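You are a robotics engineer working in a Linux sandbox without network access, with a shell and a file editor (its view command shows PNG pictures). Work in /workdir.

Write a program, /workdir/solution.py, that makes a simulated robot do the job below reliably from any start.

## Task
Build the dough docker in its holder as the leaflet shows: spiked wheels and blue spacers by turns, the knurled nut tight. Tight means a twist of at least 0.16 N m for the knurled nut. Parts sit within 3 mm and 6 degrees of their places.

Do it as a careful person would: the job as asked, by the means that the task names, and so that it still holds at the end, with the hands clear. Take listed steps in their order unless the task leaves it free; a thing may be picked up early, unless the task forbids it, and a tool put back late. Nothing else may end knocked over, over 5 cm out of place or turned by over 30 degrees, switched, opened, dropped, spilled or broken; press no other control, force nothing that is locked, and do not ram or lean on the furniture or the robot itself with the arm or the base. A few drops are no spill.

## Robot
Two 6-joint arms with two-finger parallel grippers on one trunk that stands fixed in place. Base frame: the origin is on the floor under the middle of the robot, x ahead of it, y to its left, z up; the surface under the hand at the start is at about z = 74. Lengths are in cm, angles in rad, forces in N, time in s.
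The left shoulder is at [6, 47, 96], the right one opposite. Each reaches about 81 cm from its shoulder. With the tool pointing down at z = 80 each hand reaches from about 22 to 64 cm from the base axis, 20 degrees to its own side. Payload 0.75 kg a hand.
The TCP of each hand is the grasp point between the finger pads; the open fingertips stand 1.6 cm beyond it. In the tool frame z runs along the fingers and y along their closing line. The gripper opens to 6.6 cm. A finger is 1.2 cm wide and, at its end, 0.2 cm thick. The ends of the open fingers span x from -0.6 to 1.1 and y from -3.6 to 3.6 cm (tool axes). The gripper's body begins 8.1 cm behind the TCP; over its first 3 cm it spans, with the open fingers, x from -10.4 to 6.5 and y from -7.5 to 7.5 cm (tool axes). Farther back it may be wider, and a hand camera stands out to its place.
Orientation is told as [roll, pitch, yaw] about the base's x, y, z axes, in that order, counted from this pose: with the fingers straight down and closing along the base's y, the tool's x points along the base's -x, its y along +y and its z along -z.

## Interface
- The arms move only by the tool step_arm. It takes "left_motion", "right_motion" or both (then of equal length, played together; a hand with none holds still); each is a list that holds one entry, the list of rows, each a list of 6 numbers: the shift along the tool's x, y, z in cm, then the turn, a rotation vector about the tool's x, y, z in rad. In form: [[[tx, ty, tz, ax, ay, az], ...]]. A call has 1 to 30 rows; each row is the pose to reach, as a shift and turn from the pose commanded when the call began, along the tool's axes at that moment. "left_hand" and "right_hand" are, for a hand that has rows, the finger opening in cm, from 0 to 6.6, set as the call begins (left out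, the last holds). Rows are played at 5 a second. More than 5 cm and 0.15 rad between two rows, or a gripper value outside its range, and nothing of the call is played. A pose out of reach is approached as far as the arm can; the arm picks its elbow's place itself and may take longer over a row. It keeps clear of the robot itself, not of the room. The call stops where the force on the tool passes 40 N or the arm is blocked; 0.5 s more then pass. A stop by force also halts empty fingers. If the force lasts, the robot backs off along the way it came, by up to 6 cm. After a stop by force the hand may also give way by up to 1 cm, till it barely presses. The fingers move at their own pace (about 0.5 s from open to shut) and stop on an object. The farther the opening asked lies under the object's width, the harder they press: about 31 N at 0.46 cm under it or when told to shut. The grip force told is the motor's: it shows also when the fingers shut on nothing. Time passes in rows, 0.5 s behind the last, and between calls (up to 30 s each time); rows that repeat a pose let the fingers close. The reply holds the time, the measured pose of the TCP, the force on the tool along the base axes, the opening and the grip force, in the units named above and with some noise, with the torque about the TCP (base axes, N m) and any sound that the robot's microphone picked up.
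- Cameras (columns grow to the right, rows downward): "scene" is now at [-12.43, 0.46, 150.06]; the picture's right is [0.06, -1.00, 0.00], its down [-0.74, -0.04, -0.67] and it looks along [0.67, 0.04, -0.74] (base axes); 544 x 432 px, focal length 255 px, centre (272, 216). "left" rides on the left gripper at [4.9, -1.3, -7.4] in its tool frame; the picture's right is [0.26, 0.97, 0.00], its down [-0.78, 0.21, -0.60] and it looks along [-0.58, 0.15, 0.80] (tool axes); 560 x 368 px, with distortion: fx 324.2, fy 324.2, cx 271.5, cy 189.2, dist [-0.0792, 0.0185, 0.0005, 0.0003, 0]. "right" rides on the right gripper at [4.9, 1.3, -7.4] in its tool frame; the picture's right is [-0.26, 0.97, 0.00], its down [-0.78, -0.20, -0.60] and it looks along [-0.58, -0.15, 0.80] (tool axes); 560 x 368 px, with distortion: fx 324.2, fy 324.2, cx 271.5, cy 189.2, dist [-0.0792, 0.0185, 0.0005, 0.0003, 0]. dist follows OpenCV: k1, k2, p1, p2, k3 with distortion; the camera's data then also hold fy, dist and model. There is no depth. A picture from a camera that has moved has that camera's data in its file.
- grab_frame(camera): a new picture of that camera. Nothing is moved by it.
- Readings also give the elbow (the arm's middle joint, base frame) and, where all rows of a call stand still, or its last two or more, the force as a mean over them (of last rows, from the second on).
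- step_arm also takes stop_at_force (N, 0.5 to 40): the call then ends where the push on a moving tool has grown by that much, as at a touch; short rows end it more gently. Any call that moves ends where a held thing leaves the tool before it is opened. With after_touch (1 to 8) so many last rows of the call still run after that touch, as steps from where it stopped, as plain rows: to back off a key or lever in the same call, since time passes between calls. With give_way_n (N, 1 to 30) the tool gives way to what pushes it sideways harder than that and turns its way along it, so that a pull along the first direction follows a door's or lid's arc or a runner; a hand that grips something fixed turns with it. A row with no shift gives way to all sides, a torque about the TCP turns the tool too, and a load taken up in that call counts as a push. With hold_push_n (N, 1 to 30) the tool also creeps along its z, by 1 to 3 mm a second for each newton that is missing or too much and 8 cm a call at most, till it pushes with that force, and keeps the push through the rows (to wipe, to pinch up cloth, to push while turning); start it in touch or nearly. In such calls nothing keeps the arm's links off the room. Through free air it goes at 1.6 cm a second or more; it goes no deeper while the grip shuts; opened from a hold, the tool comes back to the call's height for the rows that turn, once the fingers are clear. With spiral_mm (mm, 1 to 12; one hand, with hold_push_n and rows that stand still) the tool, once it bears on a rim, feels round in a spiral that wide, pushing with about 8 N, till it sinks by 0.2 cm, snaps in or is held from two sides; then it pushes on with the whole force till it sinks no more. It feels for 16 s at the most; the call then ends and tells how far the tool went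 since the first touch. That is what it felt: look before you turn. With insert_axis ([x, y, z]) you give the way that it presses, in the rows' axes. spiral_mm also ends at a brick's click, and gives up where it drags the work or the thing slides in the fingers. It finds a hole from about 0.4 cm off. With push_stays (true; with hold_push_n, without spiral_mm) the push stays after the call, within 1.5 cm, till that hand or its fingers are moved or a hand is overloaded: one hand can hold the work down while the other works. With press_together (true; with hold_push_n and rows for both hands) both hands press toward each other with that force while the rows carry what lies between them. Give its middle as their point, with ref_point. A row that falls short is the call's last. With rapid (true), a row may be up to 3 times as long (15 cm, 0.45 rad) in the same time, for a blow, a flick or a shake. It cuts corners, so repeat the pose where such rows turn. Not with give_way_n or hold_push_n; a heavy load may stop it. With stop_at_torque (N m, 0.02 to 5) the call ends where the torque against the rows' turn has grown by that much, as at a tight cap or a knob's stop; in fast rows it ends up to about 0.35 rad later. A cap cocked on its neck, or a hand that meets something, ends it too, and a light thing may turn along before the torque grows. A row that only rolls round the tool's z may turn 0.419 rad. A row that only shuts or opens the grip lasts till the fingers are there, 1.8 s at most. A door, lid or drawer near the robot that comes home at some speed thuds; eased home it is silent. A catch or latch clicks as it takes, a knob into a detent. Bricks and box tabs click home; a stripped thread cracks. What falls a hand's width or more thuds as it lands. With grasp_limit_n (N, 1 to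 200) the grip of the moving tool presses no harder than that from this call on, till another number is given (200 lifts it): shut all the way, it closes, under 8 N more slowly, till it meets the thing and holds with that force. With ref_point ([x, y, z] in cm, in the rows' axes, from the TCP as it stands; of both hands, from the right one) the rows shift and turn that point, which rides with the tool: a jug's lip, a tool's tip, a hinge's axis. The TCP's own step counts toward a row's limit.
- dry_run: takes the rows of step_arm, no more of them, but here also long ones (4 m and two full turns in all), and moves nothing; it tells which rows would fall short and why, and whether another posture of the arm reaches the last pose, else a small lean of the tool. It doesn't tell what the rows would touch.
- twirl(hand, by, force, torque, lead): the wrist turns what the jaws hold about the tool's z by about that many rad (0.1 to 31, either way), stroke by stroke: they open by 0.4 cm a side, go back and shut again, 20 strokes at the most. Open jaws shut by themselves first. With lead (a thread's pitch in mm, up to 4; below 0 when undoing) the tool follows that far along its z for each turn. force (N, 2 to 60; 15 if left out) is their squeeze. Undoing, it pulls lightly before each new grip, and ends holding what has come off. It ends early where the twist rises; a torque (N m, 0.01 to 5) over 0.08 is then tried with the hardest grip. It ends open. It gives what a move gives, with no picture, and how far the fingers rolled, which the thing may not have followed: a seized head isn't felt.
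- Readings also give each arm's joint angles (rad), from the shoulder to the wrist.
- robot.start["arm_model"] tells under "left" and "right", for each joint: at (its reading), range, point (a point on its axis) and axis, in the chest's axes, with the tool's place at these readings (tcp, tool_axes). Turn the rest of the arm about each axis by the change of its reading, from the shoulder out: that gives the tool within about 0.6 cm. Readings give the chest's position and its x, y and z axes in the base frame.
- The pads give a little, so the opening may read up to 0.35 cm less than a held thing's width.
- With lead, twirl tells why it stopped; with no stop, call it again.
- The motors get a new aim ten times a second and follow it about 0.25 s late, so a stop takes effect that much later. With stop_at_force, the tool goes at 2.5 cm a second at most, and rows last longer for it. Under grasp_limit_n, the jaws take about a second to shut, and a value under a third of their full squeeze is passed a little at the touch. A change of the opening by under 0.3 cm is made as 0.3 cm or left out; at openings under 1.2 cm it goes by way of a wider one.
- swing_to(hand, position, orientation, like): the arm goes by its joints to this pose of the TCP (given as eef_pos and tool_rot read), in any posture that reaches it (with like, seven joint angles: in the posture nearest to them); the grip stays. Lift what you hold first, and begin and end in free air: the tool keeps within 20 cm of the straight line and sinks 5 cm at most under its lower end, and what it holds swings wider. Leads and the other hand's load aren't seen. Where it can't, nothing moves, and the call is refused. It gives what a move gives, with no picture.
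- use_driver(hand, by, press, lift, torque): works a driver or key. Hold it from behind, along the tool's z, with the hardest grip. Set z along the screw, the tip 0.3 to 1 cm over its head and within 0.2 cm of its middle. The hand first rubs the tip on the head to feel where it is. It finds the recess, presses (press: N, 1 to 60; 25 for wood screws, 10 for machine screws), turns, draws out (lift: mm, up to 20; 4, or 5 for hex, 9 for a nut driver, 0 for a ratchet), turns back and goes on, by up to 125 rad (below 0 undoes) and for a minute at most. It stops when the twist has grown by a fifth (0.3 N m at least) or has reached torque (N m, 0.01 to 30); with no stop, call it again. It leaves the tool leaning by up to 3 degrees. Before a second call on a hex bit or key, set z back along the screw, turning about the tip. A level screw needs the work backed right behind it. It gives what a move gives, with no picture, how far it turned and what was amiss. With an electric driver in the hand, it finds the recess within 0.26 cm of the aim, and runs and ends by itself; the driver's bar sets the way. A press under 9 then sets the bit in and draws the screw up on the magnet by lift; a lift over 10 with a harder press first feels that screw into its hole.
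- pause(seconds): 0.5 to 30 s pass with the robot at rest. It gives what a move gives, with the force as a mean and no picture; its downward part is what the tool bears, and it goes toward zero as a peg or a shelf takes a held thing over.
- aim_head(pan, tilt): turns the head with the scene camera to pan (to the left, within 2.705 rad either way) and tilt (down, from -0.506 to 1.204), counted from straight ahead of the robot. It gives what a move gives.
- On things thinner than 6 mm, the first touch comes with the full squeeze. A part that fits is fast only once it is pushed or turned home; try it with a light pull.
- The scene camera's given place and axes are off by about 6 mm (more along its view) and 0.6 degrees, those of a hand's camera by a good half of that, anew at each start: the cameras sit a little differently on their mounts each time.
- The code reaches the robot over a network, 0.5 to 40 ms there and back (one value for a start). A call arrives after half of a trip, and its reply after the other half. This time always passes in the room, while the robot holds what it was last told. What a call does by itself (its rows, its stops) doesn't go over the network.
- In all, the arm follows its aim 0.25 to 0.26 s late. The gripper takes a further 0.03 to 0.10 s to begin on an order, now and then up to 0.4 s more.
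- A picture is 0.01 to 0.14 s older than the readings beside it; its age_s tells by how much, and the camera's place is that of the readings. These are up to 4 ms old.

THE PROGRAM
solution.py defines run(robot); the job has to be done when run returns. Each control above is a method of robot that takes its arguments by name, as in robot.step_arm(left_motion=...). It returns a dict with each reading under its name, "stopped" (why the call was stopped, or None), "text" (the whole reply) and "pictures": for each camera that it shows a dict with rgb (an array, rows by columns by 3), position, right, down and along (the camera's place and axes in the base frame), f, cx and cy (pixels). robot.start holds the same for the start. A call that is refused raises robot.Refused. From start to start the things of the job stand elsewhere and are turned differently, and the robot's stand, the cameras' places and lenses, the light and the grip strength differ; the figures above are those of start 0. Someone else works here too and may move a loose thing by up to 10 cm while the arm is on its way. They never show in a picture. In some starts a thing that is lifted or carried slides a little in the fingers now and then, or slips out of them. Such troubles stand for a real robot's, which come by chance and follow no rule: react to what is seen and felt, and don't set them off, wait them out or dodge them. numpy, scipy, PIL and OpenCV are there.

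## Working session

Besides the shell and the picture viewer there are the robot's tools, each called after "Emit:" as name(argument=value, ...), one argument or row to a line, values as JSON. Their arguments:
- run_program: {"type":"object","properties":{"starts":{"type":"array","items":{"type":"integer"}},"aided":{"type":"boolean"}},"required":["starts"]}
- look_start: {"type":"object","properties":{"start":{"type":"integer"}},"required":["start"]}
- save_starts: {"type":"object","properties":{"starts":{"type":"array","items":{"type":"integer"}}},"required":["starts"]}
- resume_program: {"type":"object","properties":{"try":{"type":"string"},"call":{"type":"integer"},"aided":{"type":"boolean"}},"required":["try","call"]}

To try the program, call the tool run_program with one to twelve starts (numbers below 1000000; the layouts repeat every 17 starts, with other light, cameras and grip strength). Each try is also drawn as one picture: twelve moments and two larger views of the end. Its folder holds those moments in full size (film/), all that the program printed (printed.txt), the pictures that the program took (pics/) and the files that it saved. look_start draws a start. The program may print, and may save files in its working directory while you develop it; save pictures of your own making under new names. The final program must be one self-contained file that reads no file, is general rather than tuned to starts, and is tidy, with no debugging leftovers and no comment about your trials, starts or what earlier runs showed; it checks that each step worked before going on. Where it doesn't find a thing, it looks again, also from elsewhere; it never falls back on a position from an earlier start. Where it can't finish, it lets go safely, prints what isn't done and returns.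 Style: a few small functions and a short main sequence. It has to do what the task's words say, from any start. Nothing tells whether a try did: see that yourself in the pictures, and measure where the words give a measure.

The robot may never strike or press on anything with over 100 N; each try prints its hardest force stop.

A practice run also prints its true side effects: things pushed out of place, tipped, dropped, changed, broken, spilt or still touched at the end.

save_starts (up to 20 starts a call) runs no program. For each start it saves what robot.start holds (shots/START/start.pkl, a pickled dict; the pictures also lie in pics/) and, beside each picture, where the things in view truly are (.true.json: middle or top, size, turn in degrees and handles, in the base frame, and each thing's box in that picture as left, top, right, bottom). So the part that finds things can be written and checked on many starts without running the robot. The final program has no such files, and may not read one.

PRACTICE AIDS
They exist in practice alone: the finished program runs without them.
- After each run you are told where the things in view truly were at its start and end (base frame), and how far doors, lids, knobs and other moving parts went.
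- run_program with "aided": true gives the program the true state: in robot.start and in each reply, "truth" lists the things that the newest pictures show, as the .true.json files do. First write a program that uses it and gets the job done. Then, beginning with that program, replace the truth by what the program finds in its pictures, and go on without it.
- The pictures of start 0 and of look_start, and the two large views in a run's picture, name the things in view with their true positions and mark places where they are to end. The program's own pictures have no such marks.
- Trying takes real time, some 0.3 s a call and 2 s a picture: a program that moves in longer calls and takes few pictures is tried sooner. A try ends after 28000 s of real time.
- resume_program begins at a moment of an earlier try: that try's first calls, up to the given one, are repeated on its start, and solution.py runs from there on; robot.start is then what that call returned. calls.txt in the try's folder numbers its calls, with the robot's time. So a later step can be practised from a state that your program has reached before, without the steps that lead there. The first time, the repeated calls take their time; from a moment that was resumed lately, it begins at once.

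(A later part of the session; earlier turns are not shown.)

```bash
cd /workdir && cat src/j_tip.py src/k_frame.py src/l_thread.py src/m_nut.py src/n_main.py
```

```text
# ---------------------------------------------------------------- finding the axle's tip

def beside(arm, pose, tip):
    """Two poses, turned as a given one, in which the camera sees the tip on either side of the fingers."""
    seen = apply(inverse(pose), tip)
    return [arm.eased(pose @ shift(*seen - (1.8, side * arm.sign, 5.6)), tip) for side in (4.7, -4.4)]


def tip_scores(view, tip):
    """How much each pixel looks like the axle's end: an even grey disc with a darker or greener rim."""
    def around(points):
        steps = view.project(tip + points) - view.project(tip)
        return np.array([cv2.warpAffine(view.colour, np.c_[np.eye(2), -step], view.hidden.shape[::-1]) for step in steps])

    face, rim = around(np.r_[ring(0.2, 0, 16), ring(0.08, 0, 4)]), around(ring(0.37, -0.05, 16))
    rise = rim - face[:16]
    edge = np.clip(np.maximum(-8 * rise[..., 0], 30 * rise[..., 1]), 0, 1).mean(0)
    tint = np.maximum(abs(face.mean(0)[..., 1:]) - (0.08, 0.2), 0).sum(-1)
    return np.float32(edge - 6 * face[..., 0].std(0) - 4 * tint) * (view.hidden == 0)


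def find_tip(views, guess, reach):
    """The point near a guess at which all the views best show the axle's end, and how well they do."""
    scores = [tip_scores(view, guess) for view in views]
    for half, count in ((reach, int(30 * reach)), (0.1, 11)):
        points = guess + block(*[np.linspace(-half, half, count)] * 3).reshape(count, -1, 3)
        found = np.mean([sample(score, view.project(points)) for score, view in zip(scores, views)], axis=0)
        guess = points.reshape(-1, 3)[found.argmax()]
    return guess, found.max()


def sight_tip(bench, arm, poses, guess, reach):
    """Looks at the tip from two poses beside it; gives its place and the last view."""
    bench.travel(arm, poses[0])
    views = [bench.look(arm)]
    arm.slide(poses[1], pitch=3)
    views.append(bench.look(arm))
    tip, score = find_tip(views, guess, reach)
    if score < 0.55:
        raise Unfinished("the axle's tip is not where it should be")
    return tip, views[1]


# ---------------------------------------------------------------- the frame

HANDLE_WIDTH, AXLE_WIDTH = 2.6, 1.0


def handle_grips(thing, arm):
    """Ways to take the lying frame by the near end of its handle."""
    frame = thing.pose @ thing.kind.lying
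    point = np.r_[apply(frame, (9.9, 0, HANDLE_Z))[:2], thing.pose[2, 3]]
    grips = [(abs(lean) + flip, table_grip(point, heading(frame) + flip * np.pi, lean))
             for lean in (-0.7, -0.5, -0.25, 0, 0.25, 0.5) for flip in (0, 1)]
    return [Option(cost, arm, [grip @ shift(z=-9), grip], HANDLE_WIDTH) for cost, grip in grips]


def hold_out(bench, giver, grips):
    """Turns the frame upright where the other hand can take it by one of the grips."""
    taker, options = bench.other(giver), []
    for point in block((34, 41), (-9, 0, 9), (TABLE + 24, TABLE + 29)):
        for yaw in YAWS:
            for tilt in (0, -0.4, 0.4):
                frame = upright(point, yaw) @ turn(x=tilt)
                pose = frame @ inverse(giver.held.pose)
                costs = giver.reaches(pose) and [
                    cost for cost, grip in grips if taker.reaches(frame @ grip, 1.5)
                    and all(taker.reaches(look, 1.5) for look in beside(taker, frame @ grip, point))]
                options += [Option(min(costs) + abs(tilt), giver, [pose, pose @ HOVER])] if costs else []
    option = bench.choose(options)
    if option is None:
        raise Unfinished("no place to hand the frame over")
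    bench.travel(giver, option.poses[0])


def hand_over(bench, giver):
    """Passes the frame to the other hand, which takes the axle's top such that it can set it in the holder."""
    taker = bench.other(giver)
    grips = [(cost, grip) for cost, grip in TOP_GRIPS
             if bench.choose([Option(0, taker, [bench.seat @ grip, lifted(bench.seat @ grip, 4.5)], AXLE_WIDTH)])]
    hold_out(bench, giver, grips)
    frame = giver.pose @ giver.held.pose
    option = bench.choose([Option(cost, taker, beside(taker, frame @ grip, frame[:3, 3]) + [frame @ grip], AXLE_WIDTH)
                           for cost, grip in grips], but=[giver.held])
    if option is None:
        raise Unfinished("no way to take the frame over")
    tip, _ = sight_tip(bench, taker, option.poses, frame[:3, 3], 2.2)
    error = shift(*tip - frame[:3, 3])
    taker.slide(error @ option.poses[2] @ HOVER)
    take(taker, error @ option.poses[2], AXLE_WIDTH)
    withdraw(giver, OPEN)
    taker.held = Thing(FRAME, inverse(taker.pose) @ error @ frame)


def watch_socket(bench, arm):
    """Brings a hand's camera to where it sees the socket from the side."""
    option = bench.choose([Option(3 * cost + 2 * abs(pose[:2, 1] @ bench.seat[:2, 1]), arm, [pose, lifted(pose, 5)])
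                           for cost, _, (pose,), _ in bench.viewpoints(arm, bench.seat[:3, 3] + (0, 0, -12), 25, 0.7)])
    if option is None:
        raise Unfinished("no place from which to see the socket")
    bench.travel(arm, option.poses[0], OPEN)


def sight_frame(bench, watcher, guess):
    """The frame's pose as one picture shows it against the holder."""
    view, taker = bench.look(watcher), bench.other(watcher)
    view.hide(finger_solids(taker.opening), taker.pose)
    frame = view.seek(FRAME.solids, guess, [0.5, 0.5, 0.4] + [0.02] * 3, 1.0)
    view.hide(FRAME.solids, frame.pose)
    holder = view.seek(HOLDER.solids, bench.holder.pose, [0.5] * 3 + [0.01, 0.01, 0.02], 0.8)
    if frame.support < 0.55 or holder.support < 0.7:
        raise Unfinished("the frame is not to be seen at the socket")
    return bench.holder.pose @ inverse(holder.pose) @ frame.pose


def insert(bench, taker):
    """Lowers the frame's foot into the socket while the other hand's camera guides it."""
    def at(height):
        return lifted(bench.seat, height) @ inverse(taker.held.pose)

    watcher = bench.other(taker)
    bench.travel(taker, at(4.5))
    watch_socket(bench, watcher)
    for _ in range(6):
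        for height in (2.6, 2.0):
            taker.settle(at(height), 0.15, 2)
            taker.held.pose = inverse(taker.pose) @ sight_frame(bench, watcher, taker.pose @ taker.held.pose)
        taker.settle(at(1.8), 0.12, 3)
        if taker.sink(at(0.7)) < 0.45 and taker.sink(at(0)) < 0.8:
            break
    else:
        taker.slide(at(4.5))
        raise Unfinished("the frame's foot did not go into the socket")
    withdraw(taker, AXLE_WIDTH)
    bench.built.append(FRAME)
    if abs(apply(inverse(bench.seat) @ sight_frame(bench, watcher, bench.seat), (0, 0, FOOT)) - (0, 0, FOOT)).max() > 0.4:
        raise Unfinished("the frame does not sit in the holder")


def set_frame(bench):
    lying = next((thing for thing in bench.things if thing.kind.name == "frame"), None)
    holding = next((arm for arm in bench.arms if arm.held), None)
    if holding:
        giver = holding if holding.opening > 1.5 * AXLE_WIDTH else bench.other(holding)
    elif lying:
        giver = bench.free_arms(lying.pose[:3, 3])[0]
    else:
        raise Unfinished("the frame is not to be seen")
    bring_holder(bench, bench.other(giver))
    if not holding:
        pick(bench, lying, lambda thing: handle_grips(thing, giver))
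    if giver.held:
        hand_over(bench, giver)
    insert(bench, bench.other(giver))


# ---------------------------------------------------------------- wheels and spacers

def over_axle(bench, arm, held):
    """The best way to hold a part level at the axle: two poses beside the tip, then on it and down the axle."""
    tip = bench.seat[:3, 3]
    poses = [upright(tip, yaw) @ inverse(held) for yaw in YAWS]
    return bench.choose([Option(0, arm, beside(arm, pose, tip) + [pose, lifted(pose, -5)]) for pose in poses], [bench.holder])


def fetch(bench, kind):
    """Has a hand hold a part of this kind such that it can put it on the axle; gives that arm."""
    def grips(thing):
        return part_grips(thing, ways)

    for arm in bench.arms:
        if arm.held:
            return arm
    ways = [(onward.cost + 2 * abs(lean - (0 if kind is NUT else 0.4)), arm, lean) for arm in bench.arms for lean in LEANS
            if (onward := over_axle(bench, arm, inverse(table_grip(np.zeros(3), 0, lean))))]
    if not ways:
        raise Unfinished("no arm reaches the axle")
    if not easiest(bench, bench.lying(kind), grips):
        move_part(bench, bench.lying(kind), min(ways, key=lambda way: way[0])[1])
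    return pick(bench, easiest(bench, bench.lying(kind), grips), grips)


def bring_over(bench, arm):
    """Brings the held part just over the tip; gives the poses beside it, and the one that sets the part on it."""
    option = over_axle(bench, arm, arm.held.pose)
    if option is None:
        raise Unfinished(f"no way to hold the {arm.held.kind.name} over the axle")
    tip, view = sight_tip(bench, arm, option.poses, bench.seat[:3, 3], 1.5)
    fit = view.seek(arm.held.kind.solids, arm.pose @ arm.held.pose, [0.3] * 3 + [0.03, 0.03, 0.1], 0.4, (16, 10, 6, 3, 2))
    if fit.support < 0.55:
        raise Unfinished(f"the {arm.held.kind.name} is not to be seen in the hand")
    arm.held.pose = inverse(arm.pose) @ fit.pose
    goal = shift(*tip - (option.poses[2] @ arm.held.pose)[:3, 3]) @ option.poses[2]
    for height in (1.7, 1.1, 0.6):
        arm.slide(lifted(goal, height), pitch=2.5)
    return option.poses[:2], goal


def tops_stack(bench, view, kind, height):
    """Whether a view shows blue on top of the stack for a spacer, and none for a wheel."""
    pixels = view.project(apply(bench.seat, ring(0.8, height)))
    blue = np.mean(sample(view.colour, pixels[None])[0, :, 2] > 0.4)
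    return (blue > 0.25) == (kind is SPACER)


def thread_part(bench):
    """Guides the next part down the axle, lets it drop the rest of the way, and sees that it lies on top."""
    kind = ORDER[len(bench.built)]
    top = COLLAR + sum(part.thickness for part in bench.built)
    arm = fetch(bench, kind)
    looks, goal = bring_over(bench, arm)
    for depth in (1, 2.5, min(5, -top - 0.5)):
        if arm.sink(lifted(goal, -depth)) > 0.6:
            arm.slide(lifted(goal, 3))
            raise Unfinished(f"the {kind.name} did not slide onto the axle")
    arm.let_go(wide(2 * kind.radius))
    arm.slide(lifted(goal, 2.5))
    arm.slide(looks[1], OPEN, pitch=3)
    if not tops_stack(bench, bench.look(arm), kind, top + kind.thickness) and search(bench):
        raise Unfinished(f"the {kind.name} is not on the axle")
    bench.built.append(kind)


# ---------------------------------------------------------------- the nut

NUT_WIDTH, STROKE = 2 * NUT.radius, 2.85
NUT_GRIP = shift(z=2.1)  # the TCP over the nut's foot, with the fingertips clear of the top wheel
TIGHT = 0.19  # N m over the twist of the freely running nut


def seat_nut(bench):
    """Feels the nut onto the tip, where it stays without the hand."""
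    arm = fetch(bench, NUT)
    _, goal = bring_over(bench, arm)
    arm.play([arm.aim] * 3, hold_push_n=8, spiral_mm=4, insert_axis=(-arm.aim[2, :3]).tolist())
    if not 0.25 < goal[2, 3] - arm.pose[2, 3] < 1.1:
        arm.slide(lifted(goal, 3))
        raise Unfinished("the nut did not go onto the tip")
    arm.let_go(wide(NUT_WIDTH))
    arm.slide(lifted(arm.pose, 4))
    bench.built.append(NUT)


def sight_nut(bench, arm, guess, reach):
    fit = bench.look(arm).seek(NUT.solids, shift(*guess), [0.4] * 3 + [0.01, 0.01, 0.1], reach, (16, 10, 6, 3, 2))
    if fit.support < 0.55:
        arm.slide(lifted(arm.pose, 4))
        raise Unfinished("the nut is not to be seen on the axle")
    return fit.pose[:3, 3]


def grip_nut(bench, arm, nut, roll):
    """Turns the open hand to roll, finds the nut between the fingers and grips it; gives its place."""
    arm.roll(roll, wide(NUT_WIDTH))
    nut = sight_nut(bench, arm, nut, 0.5)
    arm.settle(straight_down(arm, nut + NUT_GRIP[:3, 3], roll), 0.2, 3)
    shut_on(arm, NUT_WIDTH, grasp_limit_n=25)
    return nut


def twist_home(arm, running):
    """Twists the gripped nut slowly till the readings show it tight, or it has turned too far for that."""
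    twists = []
    for _ in range(24):
        arm.play([arm.aim @ turn(z=0.025)] * 2)
        twists.append(arm.twist - running)
        if sum(twist > TIGHT for twist in twists) >= 3:
            return True
    return False


def tighten(bench):
    """Screws the nut down stroke by stroke till it is stopped, then twists it tight."""
    nut = bench.seat[:3, 3] + (0, 0, -0.5)
    option = bench.choose([Option(0, arm, [arm.eased(straight_down(arm, nut + (0, 0, height), roll), nut)
                                           for height in (5, 2) for roll in np.linspace(-2.5, 2.5, 9)], NUT_WIDTH)
                           for arm in bench.arms], [bench.holder])
    if option is None:
        raise Unfinished("no arm can turn the nut")
    arm, runs = option.arm, []
    bench.travel(arm, option.poses[0], wide(NUT_WIDTH))
    nut = sight_nut(bench, arm, nut, 1.0)
    arm.slide(straight_down(arm, nut + NUT_GRIP[:3, 3], -2.5))
    for stroke in range(14):
        nut = grip_nut(bench, arm, nut, -STROKE)
        if arm.roll(STROKE, stop_at_torque=0.15, **({"hold_push_n": 4} if stroke == 0 else {})):
            runs.append(arm.twist)
        else:
            arm.grip(wide(NUT_WIDTH))
            nut = grip_nut(bench, arm, nut, -1)
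            if twist_home(arm, np.median(runs or 0.06)):
                withdraw(arm, NUT_WIDTH)
                return
        arm.grip(wide(NUT_WIDTH))
    withdraw(arm, NUT_WIDTH)
    raise Unfinished("the nut did not get tight")


# ---------------------------------------------------------------- the job

def recover(bench, setbacks):
    """Looks over the bench again; after every second setback a held part is laid down, to be gripped anew."""
    bench.whim = bench.chance.normal(0, 0.3 * (setbacks - 1), 6)
    if bench.holder:
        bench.note(locate_holder(bench))
        calibrate(bench, bench.free_arms(bench.holder.pose[:3, 3])[0], 1)
        for arm in bench.arms:
            if arm.held and arm.opening > 1.5 * AXLE_WIDTH and setbacks % 2 == 0:
                put_down(bench, arm, arm)
        search(bench)


def attempt(bench, step):
    for setbacks in range(7):
        try:
            if setbacks:
                recover(bench, setbacks)
            step(bench)
            bench.whim = np.zeros(6)
            return
        except (Unfinished, bench.robot.Refused) as trouble:
            print("Setback:", trouble)
    raise Unfinished


def clear_hands(bench):
    for arm in bench.arms:
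        with suppress(Unfinished, bench.robot.Refused):
            if arm.held:
                put_down(bench, arm, arm)
        with suppress(Unfinished, bench.robot.Refused):
            bench.park(arm)


STEPS = [("find the things", survey), ("set the frame in the holder", set_frame),
         *[(f"put on {kind.name} {number // 2 + 1}", thread_part) for number, kind in enumerate(STACK)],
         ("put on the nut", seat_nut), ("tighten the nut", tighten)]


def run(robot):
    bench = Bench(robot)
    for number, (_, step) in enumerate(STEPS):
        try:
            attempt(bench, step)
        except Unfinished:
            print("Not done:", "; ".join(name for name, _ in STEPS[number:]))
            break
    else:
        print("The dough docker is built and its nut is tight.")
    clear_hands(bench)
```

```bash
cd /workdir && cat runs/030_start6/printed.txt; echo ------; cat runs/030_start10/printed.txt; cat tools/see.py; cat tools/build.py; cat dev/f1.py dev/all.py
```

```text
[10 9s]   locate_holder [60.09 -7.07] -99.8 true ([59.5, -5.9, 79.4], -100.0, 0)
[12 13s]   learn_from_holder True {4: 0.87}
[14 20s]   learn_from_holder True {4: 0.98}
[16 22s]   learn_from_holder True {4: 0.94}
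[16 22s]   calibrate left [59.4  -5.37] -99.7 true ([59.5, -5.9, 79.4], -100.0, 0)
[19 34s]   learn_from_holder True {4: 0.94}
[21 37s]   learn_from_holder True {4: 1.0}
[24 48s]   learn_from_holder True {4: 0.94}
[24 48s]   calibrate right [59.41 -5.46] -99.7 true ([59.5, -5.9, 79.4], -100.0, 0)
[24 48s]   search True {'wheel': 5, 'spacer': 4, 'nut': 1, 'frame': 1}
[24 48s] == mark find the things
[24 48s]   plan_pull [-20.   4.   0.] [('spacer', array([47.68, -1.24])), ('spacer', array([48.13, -8.88])), ('spacer', array([41.05,  3.42]))]
[26 56s]   measure right lean 0.32 spacer [48.01 -8.97 73.88] moved 0.1 true ([48.2, -9.3, 74.5], -115.0, 0)
[29 60s]   land 0.05 [ 0.02 -0.1   0.05] [-3.8, -4.3, 1.4]
[30 62s]   shut_on 2.0 1.88 33.4
[34 69s]   land -0.14 [-0.02  0.08 -0.14] [-0.7, -1.0, 0.5]
[36 72s]   put_down [ 50.99 -22.92]
[36 72s]   plan_pull [-20.   4.   0.] [('spacer', array([47.68, -1.24])), ('spacer', array([41.05,  3.42]))]
[39 83s]   measure left lean -0.29 spacer [41.15  3.4  73.8 ] moved 0.1 true ([41.3, 3.1, 74.5], 60.0, 0)
[42 88s]   land -0.01 [ 0.06  0.01 -0.01] [-3.4, 4.1, 3.6]
[43 90s]   shut_on 2.0 1.8 33.1
[47 97s]   land 0.03 [-0.18  0.06  0.03] [-1.8, 1.9, 2.1]
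[49 100s]   put_down [32.81 13.04]
[49 100s]   plan_pull [-20.   4.   0.] [('spacer', array([47.  , -0.75]))]
[52 111s]   measure right lean -0.28 spacer [47.74 -1.25 73.88] moved 0.9 true ([47.8, -1.7, 74.5], -17.0, 0)
[55 115s]   land 0.08 [-0.11  0.13  0.08] [-5.2, -5.7, 4.7]
[56 116s]   shut_on 2.0 1.78 32.8
[60 124s]   land -0.12 [-0.09  0.05 -0.12] [-0.7, -1.2, 1.7]
[62 127s]   put_down [32.92 -4.94]
[62 127s]   plan_pull [-20.   4.   0.] []
[62 127s] pull [-6.67  1.33  0.  ] [59.41 -5.46] -99.7 true ([59.5, -5.9, 79.4], -100.0, 0)
[68 140s]   land 0.09 [0.05 0.02 0.09] [-4.5, 4.7, 3.1]
[69 142s]   shut_on 3.6 3.52 33.5
[75 154s]   learn_from_holder True {4: 0.94}
[75 154s]   calibrate left [54.85 -3.77] -77.3 true ([55.0, -4.1, 79.4], -77.0, 0)
[75 154s]   pull [54.85 -3.77] -77.3 true ([55.0, -4.1, 79.4], -77.0, 0)
[75 154s]   plan_pull [-12.   4.   0.] []
[75 154s] pull [-6.  2.  0.] [54.85 -3.77] -77.3 true ([55.0, -4.1, 79.4], -77.0, 0)
[81 170s]   land 0.18 [0.28 0.04 0.18] [-3.6, 3.6, 1.7]
[82 172s]   shut_on 3.6 3.48 32.8
[88 183s]   learn_from_holder True {4: 0.99}
[88 183s]   calibrate left [50.   -1.03] -61.3 true ([50.1, -1.3, 79.4], -62.0, 0)
[88 183s]   pull [50.   -1.03] -61.3 true ([50.1, -1.3, 79.4], -62.0, 0)
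[88 183s]   plan_pull [-6.  0.  0.] []
[88 183s] pull [-6.  0.  0.] [50.   -1.03] -61.3 true ([50.1, -1.3, 79.4], -62.0, 0)
[93 200s]   land -0.01 [ 0.02 -0.03 -0.01] [-2.5, 2.1, 0.8]
[94 202s]   shut_on 3.6 3.58 33.3
[100 213s]   learn_from_holder True {4: 0.95}
[100 213s]   calibrate left [45.54  0.37] -45.7 true ([45.7, 0.1, 79.4], -46.0, 0)
[100 213s]   pull [45.54  0.37] -45.7 true ([45.7, 0.1, 79.4], -46.0, 0)
[100 213s] SETBACK found no way to grip the next thing @ attempt>set_frame>pick
[102 219s]   locate_holder [46.15 -0.85] -45.8 true ([45.7, 0.1, 79.4], -46.0, 0)
[104 226s]   learn_from_holder True {4: 1.0}
[104 226s]   calibrate right [45.56  0.39] -45.6 true ([45.7, 0.1, 79.4], -46.0, 0)
[104 226s]   search True {'wheel': 5, 'spacer': 4, 'frame': 1, 'nut': 1}
[106 231s]   measure right lean -0.02 frame [ 60.22 -33.29  74.01] moved 1.8 true ([60.1, -34.6, 75.3], -102.0, 88)
[109 236s]   land -0.23 [-0.15 -0.12 -0.23] [-4.5, -1.4, 0.5]
[110 238s]   shut_on 2.6 2.42 32.4
[116 249s]   find_tip [ 41.01   9.17 102.73] off [-0.05  0.21 -0.57] score 0.88
[120 255s]   land -0.47 [ 0.04  0.07 -0.47] [2.4, -2.7, 1.7]
[121 256s]   shut_on 1.0 0.92 32.7
[123 259s]   hand_over 0.12 [32.38  6.69 94.59] ([32.7, 6.6, 94.4], -167.0, 2)
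[130 278s]   sight_frame {4: 0.84, 8: 0.68} foot [-0.44  0.12  3.09] guess [ 0.08 -0.03  2.69] rot [1.96 1.33 4.79] ([47.5, -0.2, 85.2], -41.0, 2)
[133 281s]   sight_frame {4: 0.87, 8: 0.8} foot [-0.04 -0.18  2.41] guess [ 0.08 -0.2   2.37] rot [ 0.86 -0.17  2.57] ([47.3, -0.8, 84.7], -43.0, 1)
[137 286s]     sink 0.26 [0.06 0.02 0.26] [0.7, -2.0, 19.2] ([47.4, -0.8, 84.7], -45.0, 1)
[138 287s]     sink 0.17 [ 0.08 -0.01  0.17] [0.0, -1.2, 20.1] ([47.4, -0.8, 84.7], -44.0, 0)
[139 289s]   !! step_arm None ["left hand out of reach, approached as far as the arm can: row 1 (row 1: the arm can't take that pose from this posture; short by 0.0 cm and 0.07 rad)"]
[141 290s]   sight_frame {4: 0.9, 8: 0.75} foot [-0.93  0.46  1.36] guess [-0.  0.  0.] rot [ 2.29  2.7  -1.83] ([46.5, -0.5, 83.9], -47.0, 5)
[141 290s] SETBACK the frame does not sit in the holder @ attempt>set_frame>insert
[144 300s]   locate_holder [44.08  1.33] -46.1 true ([45.7, 0.1, 79.4], -46.0, 0)
[146 304s]   learn_from_holder True {12: 0.86}
[146 304s]   calibrate left [45.67  0.43] -45.7 true ([45.7, 0.1, 79.4], -46.0, 0)
[146 304s]   search True {'wheel': 5, 'spacer': 4, 'nut': 1}
[146 304s] SETBACK the frame is not to be seen @ attempt>set_frame
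Traceback (most recent call last):
  File "solution.py", line 1471, in attempt
    step(bench)
    ~~~~^^^^^^^
  File "solution.py", line 1301, in set_frame
    raise Unfinished("the frame is not to be seen")
<run_path>.Unfinished: the frame is not to be seen

During handling of the above exception, another exception occurred:

Traceback (most recent call last):
  File "solution.py", line 1629, in run
    DEV['bench']=b; experiment(b)
                    ~~~~~~~~~~^^^
  File "solution.py", line 1635, in experiment
    def experiment(b): DEV['limit']=3; steps(b,last=1)
                                       ~~~~~^^^^^^^^^^
  File "solution.py", line 1623, in steps
    attempt(b,step); mark(b,name,step=k+1)
    ~~~~~~~^^^^^^^^
  File "solution.py", line 1475, in attempt
    print("Setback:", trouble)
    ~~~~~^^^^^^^^^^^^^^^^^^^^^
  File "solution.py", line 1618, in pr
    if DEV['setbacks']>=DEV.get('limit',5): raise KeyError('too many setbacks')
                                            ^^^^^^^^^^^^^^^^^^^^^^^^^^^^^^^^^^^
KeyError: 'too many setbacks'
[146 304s] end; real 489 cpu 57
------
[6 6s]   locate_holder [47.29 -9.57] 71.3 true ([47.6, -9.7, 79.4], 71.0, 0)
[8 13s]   learn_from_holder True {4: 0.79}
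[10 16s]   learn_from_holder True {4: 1.0}
[13 27s]   learn_from_holder True {4: 0.98}
[13 27s]   calibrate left [ 46.47 -10.68] 70.7 true ([47.6, -9.7, 79.4], 71.0, 0)
[16 37s]   learn_from_holder True {4: 0.93}
[19 46s]   learn_from_holder True {4: 1.0}
[21 50s]   learn_from_holder True {4: 1.0}
[21 50s]   calibrate right [47.78 -9.51] 71.8 true ([47.6, -9.7, 79.4], 71.0, 0)
[21 50s]   search True {'frame': 1, 'wheel': 5, 'spacer': 4, 'nut': 1}
[21 50s] == mark find the things
[21 50s]   plan_pull [-16.   8.   0.] [('spacer', array([ 28.4, -10. ])), ('spacer', array([34.43, -9.38]))]
[23 57s]   measure right lean 0.02 spacer [34.17 -9.34 73.96] moved 0.3 true ([34.1, -9.5, 74.5], -86.0, 0)
[26 62s]   land 0.08 [-0.11 -0.18  0.08] [-3.9, -4.1, 6.8]
[27 63s]   shut_on 2.0 1.89 30.0
[30 69s]   land 0.15 [ 0.06 -0.09  0.15] [-1.8, -1.9, 1.1]
[32 72s]   put_down [ 30.06 -23.09]
[32 72s]   plan_pull [-12.   8.   0.] [('spacer', array([28.08, -9.97]))]
[34 78s]   measure right lean -0.0 spacer [28.07 -9.84 73.94] moved 0.1 true ([28.0, -10.1, 74.5], -92.0, 0)
[37 82s]   land 0.08 [ 0.09 -0.03  0.08] [1.0, -0.8, 5.5]
[38 84s]   shut_on 2.0 1.89 29.9
[42 90s]   !! step_arm None ["right hand out of reach, approached as far as the arm can: row 2 (row 2: the arm would meet the robot's body; short by 0.4 cm and 0.0 rad)"]
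[42 90s]   land 0.39 [0.08 0.12 0.39] [0.5, -1.1, 0.2]
[44 94s]   put_down [ 24.09 -13.87]
[44 94s]   plan_pull [-12.   8.   0.] []
[44 94s] pull [-6.  4.  0.] [47.78 -9.51] 71.8 true ([47.6, -9.7, 79.4], 71.0, 0)
[50 105s]   land 0.14 [ 0.07 -0.05  0.14] [-1.6, -2.8, 8.4]
[51 106s]   shut_on 3.6 3.59 29.7
[57 115s]   learn_from_holder True {4: 1.0}
[57 115s]   calibrate right [44.9 -8.3] 56.2 true ([44.6, -8.5, 79.4], 56.0, 0)
[57 115s]   pull [44.9 -8.3] 56.2 true ([44.6, -8.5, 79.4], 56.0, 0)
[57 115s]   plan_pull [-4.  6.  0.] []
[57 115s] pull [-4.  6.  0.] [44.9 -8.3] 56.2 true ([44.6, -8.5, 79.4], 56.0, 0)
[62 130s]   land 0.05 [-0.08  0.04  0.05] [0.2, 0.0, 3.3]
[63 132s]   shut_on 3.6 3.59 30.2
[64 135s]   !! step_arm stopped in row 13 (right hand): the force on the tool passed its limit at 40 N (the readings are from after the stop); the commanded pose is now the measured one []
[69 142s]   learn_from_holder False {4: 0.56}
[71 145s]   learn_from_holder True {4: 1.0}
[71 145s]   calibrate right [45.04 -7.82] 55.7 true ([44.6, -8.0, 79.4], 55.0, 0)
[71 145s]   pull [45.04 -7.82] 55.7 true ([44.6, -8.0, 79.4], 55.0, 0)
[71 145s]   plan_pull [-6.  4.  0.] []
[71 145s] pull [-6.  4.  0.] [45.04 -7.82] 55.7 true ([44.6, -8.0, 79.4], 55.0, 0)
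[77 158s]   land 0.23 [0.12 0.03 0.23] [-4.2, -3.7, 12.7]
[78 159s]   shut_on 3.6 3.52 30.0
[84 169s]   learn_from_holder True {4: 1.0}
[84 169s]   calibrate right [41.75 -6.07] 39.0 true ([41.3, -6.4, 79.4], 38.0, 0)
[84 169s]   pull [41.75 -6.07] 39.0 true ([41.3, -6.4, 79.4], 38.0, 0)
[86 176s]   measure right lean -0.02 frame [ 40.69 -37.26  74.11] moved 0.4 true ([40.6, -38.4, 75.3], -90.0, 88)
[89 182s]   land 0.11 [-0.    0.13  0.11] [1.0, 0.3, 0.6]
[90 183s]   shut_on 2.6 2.46 30.4
[97 198s]   find_tip [ 33.44   8.72 102.22] off [ 0.12 -0.46 -0.68] score 0.83
[102 204s]   land -0.09 [ 0.13  0.03 -0.09] [0.2, -0.4, 0.9]
[103 206s]   shut_on 1.0 0.9 29.6
[105 209s]   hand_over 0.52 [28.9  16.57 94.19] ([29.3, 16.2, 93.4], 120.0, 3)
[105 209s] SETBACK no free way for the right arm @ attempt>set_frame>insert>travel>park>travel>route
[109 221s]   locate_holder [41.09 -6.2 ] 38.5 true ([41.3, -6.4, 79.4], 38.0, 0)
[111 226s]   learn_from_holder True {4: 0.94}
[111 226s]   calibrate right [41.44 -5.91] 39.2 true ([41.3, -6.4, 79.4], 38.0, 0)
[111 226s]   search True {'wheel': 5, 'spacer': 4, 'nut': 1}
[116 242s] SETBACK the frame is not to be seen at the socket @ attempt>set_frame>insert>sight_frame
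[119 252s]   locate_holder [41.09 -6.2 ] 38.4 true ([41.3, -6.4, 79.4], 38.0, 0)
[121 259s]   learn_from_holder False {4: 1.0}
[123 265s]   learn_from_holder True {4: 0.85}
[123 265s]   calibrate right [41.56 -5.97] 39.1 true ([41.3, -6.4, 79.4], 38.0, 0)
[123 265s]   search True {'wheel': 5, 'spacer': 4, 'nut': 1}
[129 280s] SETBACK the frame is not to be seen at the socket @ attempt>set_frame>insert>sight_frame
Traceback (most recent call last):
  File "solution.py", line 1471, in attempt
    step(bench)
    ~~~~^^^^^^^
  File "solution.py", line 1307, in set_frame
    insert(bench, bench.other(giver))
    ~~~~~~^^^^^^^^^^^^^^^^^^^^^^^^^^^
  File "solution.py", line 1280, in insert
    taker.held.pose = inverse(taker.pose) @ sight_frame(bench, watcher, taker.pose @ taker.held.pose)
                                            ~~~~~~~~~~~^^^^^^^^^^^^^^^^^^^^^^^^^^^^^^^^^^^^^^^^^^^^^^
  File "solution.py", line 1570, in g
    r=f(*a,**k)
  File "solution.py", line 1265, in sight_frame
    raise Unfinished("the frame is not to be seen at the socket")
<run_path>.Unfinished: the frame is not to be seen at the socket

During handling of the above exception, another exception occurred:

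Traceback (most recent call last):
  File "solution.py", line 1629, in run
    DEV['bench']=b; experiment(b)
                    ~~~~~~~~~~^^^
  File "solution.py", line 1635, in experiment
    def experiment(b): DEV['limit']=3; steps(b,last=1)
                                       ~~~~~^^^^^^^^^^
  File "solution.py", line 1623, in steps
    attempt(b,step); mark(b,name,step=k+1)
    ~~~~~~~^^^^^^^^
  File "solution.py", line 1475, in attempt
    print("Setback:", trouble)
    ~~~~~^^^^^^^^^^^^^^^^^^^^^
  File "solution.py", line 1618, in pr
    if DEV['setbacks']>=DEV.get('limit',5): raise KeyError('too many setbacks')
                                            ^^^^^^^^^^^^^^^^^^^^^^^^^^^^^^^^^^^
KeyError: 'too many setbacks'
[129 280s] end; real 464 cpu 47
# see.py run [first last] [caller filter] : best fit per picture and caller
import sys
exec(open('/workdir/tools/lib.py').read())
run=sys.argv[1]; lo,hi=int(sys.argv[2]),int(sys.argv[3]); who=sys.argv[4].split(',') if len(sys.argv)>4 and sys.argv[4] else None; sc=float(sys.argv[5]) if len(sys.argv)>5 else 1; cols=int(sys.argv[6]) if len(sys.argv)>6 else 3
L=log(run); V=looks(run,range(lo,hi+1)); ims=[]
for n,v in V.items():
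    im=cv2.resize(v.picture['rgb'][:,:,::-1],None,fx=sc,fy=sc,interpolation=cv2.INTER_CUBIC); best={}
    for e in L:
        if e[0]=='fit' and e[1]==n and (who is None or e[9] in who):
            key=(e[9],len(e[5]),tuple(np.round(e[7][:2,3]/6)) if e[9]=='note' else 0)
            if key not in best or e[8]>=best[key][8]: best[key]=e
    txt=[]
    for key,e in best.items():
        v.pose=e[3]; v.hidden=np.frombuffer(zlib.decompress(e[4]),np.uint8).reshape(v.hidden.shape)
        if key[0]!='note' or e[8]>.3: show(v,[Solid(*s) for s in e[5]],e[7],sc,im=im,crop=False)
        if key[0]!='note': txt.append(f'{key[0][:9]} {e[8]:.2f}')
    ims.append(label(im[::-1,::-1],f'{n} {v.side} '+' '.join(txt)))
cv2.imwrite('/workdir/v/a.png',tile(ims,cols))
import sys,glob,base64
src=''.join(open(f).read() for f in sorted(glob.glob('/workdir/src/[a-y]_*.py')))
if len(sys.argv)>1:
    cp=base64.b64encode(open(sys.argv[2],'rb').read()).decode() if len(sys.argv)>2 else ''
    src+=open('/workdir/dev/harness.py').read()+f'\nCHECKPOINT={cp!r}\n'+open(f'/workdir/dev/{sys.argv[1]}.py').read()
compile(src,'solution.py','exec'); open('/workdir/solution.py','w').write(src); print('built',len(src.split('\n')),'lines')
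def experiment(b): DEV['limit']=3; steps(b,last=1)
def experiment(b): steps(b)
```

```bash
cd /workdir && cat tools/lib.py && python3 tools/see.py 030_start6 128 141 "" 1.5 2 && cp v/a.png v/b.png && python3 tools/see.py 030_start10 112 129 sight_frame 1.5 2
```

```text
import sys,json,glob,pickle,time; sys.path.insert(0,'/workdir/tools')
exec(''.join(open(f).read() for f in sorted(glob.glob('/workdir/src/[a-y]_*.py'))))
from vis0 import tile
np.set_printoptions(precision=3,suppress=True,linewidth=170)
def load(f):
    pic=json.load(open(f+'.json')); pic['rgb']=cv2.imread(f+'.png')[:,:,::-1].copy(); return View(pic,camera_pose(pic))
def show(v,solids,pose,sc=3,span=2,pad=15,im=None,crop=True):
    if im is None: im=cv2.resize(v.picture['rgb'][:,:,::-1],None,fx=sc,fy=sc,interpolation=cv2.INTER_CUBIC)
    f=v.edges(solids,pose,span)
    if not f: return im
    P,px,n,g=f; u=v.project(P)
    for a,b,k in zip(u,px,g):
        cv2.circle(im,tuple(map(int,np.round(((a+.5)*sc-.5)*16))),12,(0,0,255) if k and norm(a-b)<1.2 else (0,255,255),-1,cv2.LINE_AA,4)
    if not crop: return im
    lo=np.maximum(u.min(0)-pad,0).astype(int)*sc; hi=(u.max(0)+pad).astype(int)*sc
    return im[lo[1]:hi[1],lo[0]:hi[0]]
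class Fake:
    def __init__(s,start): s.start=start
def start(s): return pickle.load(open(f'/workdir/shots/{s}/start.pkl','rb'))
def things(s):
    th={}
    for f in glob.glob(f'/workdir/shots/{s}/pics/*.true.json'):
        for t in json.load(open(f))['things']: th[(t['name'],tuple(t['centre']))]=t
    return list(th.values())
import zlib,os
def log(run): return pickle.load(open(f'/workdir/runs/{run}/log.pkl','rb'))
def looks(run,only=None):
    out={}; L=[e for e in log(run) if e[0]=='look']
    for side in ('left','right'):
        E=[e for e in L if e[2]==side]; F=sorted(glob.glob(f'/workdir/runs/{run}/pics/*_{side}.png'),key=lambda f:int(f.split('/')[-1].split('_')[0]))
        for e,f in zip(E,F[len(F)-len(E):]):
            _,n,side,joints,opening,pose,tcp,pic,truth=e
            if only is not None and n not in only: continue
            v=View(dict(pic,rgb=cv2.imread(f)[:,:,::-1].copy()),pose); v.hide(finger_solids(opening),tcp)
            v.side,v.joints,v.tcp,v.truth,v.opening,v.n,v.file=side,joints,tcp,truth,opening,n,f; out[n]=v
    return dict(sorted(out.items()))
def label(im,s): 
    im=np.ascontiguousarray(im); cv2.putText(im,str(s),(3,13),0,.45,(0,0,0),3); cv2.putText(im,str(s),(3,13),0,.45,(255,255,255),1); return im
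def bundle(views,model,m,msig,poses,spread,spans=(10,6,4,3,2,2),extra=None):
    m0=np.array(m,float); m=m0.copy(); N=len(m); X=np.zeros((len(views),6))
    for span in spans:
        obs=[]
        S=model(m); dS=[model(m+1e-3*e) for e in np.eye(N)]
        C=np.vstack([s.corners for s in S]); dC=np.array([np.vstack([s.corners for s in d])-C for d in dS])/1e-3
        for v,p,x in zip(views,poses,X):
            T=p@moved(x); rows=[]
            for k,s in enumerate(S):
                if s.edge is None: continue
                only=[t if j==k else t._replace(edge=None) for j,t in enumerate(S)]
                f=v.edges(only,T,span)
                if not f: continue
                P,px,n,g=f; P=apply(inverse(T),P[g])
                if not len(P): continue
                # point on segment between two corners
                c=s.corners; off=sum(len(t.corners) for t in S[:k]); loc=apply(inverse(v.pose)@T,c); h=cv2.convexHull((loc[:,:2]/loc[:,2:]*324).astype(np.float32),returnPoints=False)[:,0]; h2=np.roll(h,-1)
                d=c[h2]-c[h]; t=np.clip(((P[:,None]-c[h])*d).sum(2)/((d*d).sum(1)+1e-12),0,1); e=norm(c[h]+t[...,None]*d-P[:,None],axis=2).argmin(1); t=t[np.arange(len(P)),e][:,None]
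                rows.append((P,dC[:,off+h[e]]*(1-t)+dC[:,off+h2[e]]*t,px[g],n[g]))
            obs.append((np.vstack([r[0] for r in rows]),np.concatenate([r[1] for r in rows],1),np.vstack([r[2] for r in rows]),np.vstack([r[3] for r in rows])))
        mm=m.copy()
        def res(z):
            r=[]
            for v,p,x,(P,dP,px,n) in zip(views,poses,z[N:].reshape(-1,6),obs):
                r.append(((v.project(apply(p@moved(x),P+np.tensordot(z[:N]-mm,dP,1)))-px)*n).sum(1))
            return np.concatenate(r)
        z=np.r_[m,X.ravel()]; pr=1/np.r_[msig,np.tile(spread,len(views))]**2; z0=np.r_[m0,X.ravel()*0]
        for it in range(4):
            r=res(z); J=np.array([res(z+1e-5*e)-r for e in np.eye(len(z))])/1e-5; W=J/(1+(r/(span/3))**2)**2
            Cv=inverse(W@J.T+np.diag(pr)); z=z-Cv@(W@r+pr*(z-z0))
        m=z[:N]; X=z[N:].reshape(-1,6); print(span,round(float(np.median(abs(res(z)))),2),m)
    print('sd',np.sqrt(np.diag(Cv))[:N]*.5)
    return m,[p@moved(x) for p,x in zip(poses,X)]
def checkpoint(run,n):
    if 'restore' not in globals():
        h=open('/workdir/dev/harness.py').read(); exec(h.replace('View.fit=fit_logged','').replace('Arm.look=look_logged','').replace('def run(robot)','def run_(robot)').replace('precision=2','precision=3'),globals())
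    return restore(None,open(f'/workdir/runs/{run}/cp_{n}.bin','rb').read())
```

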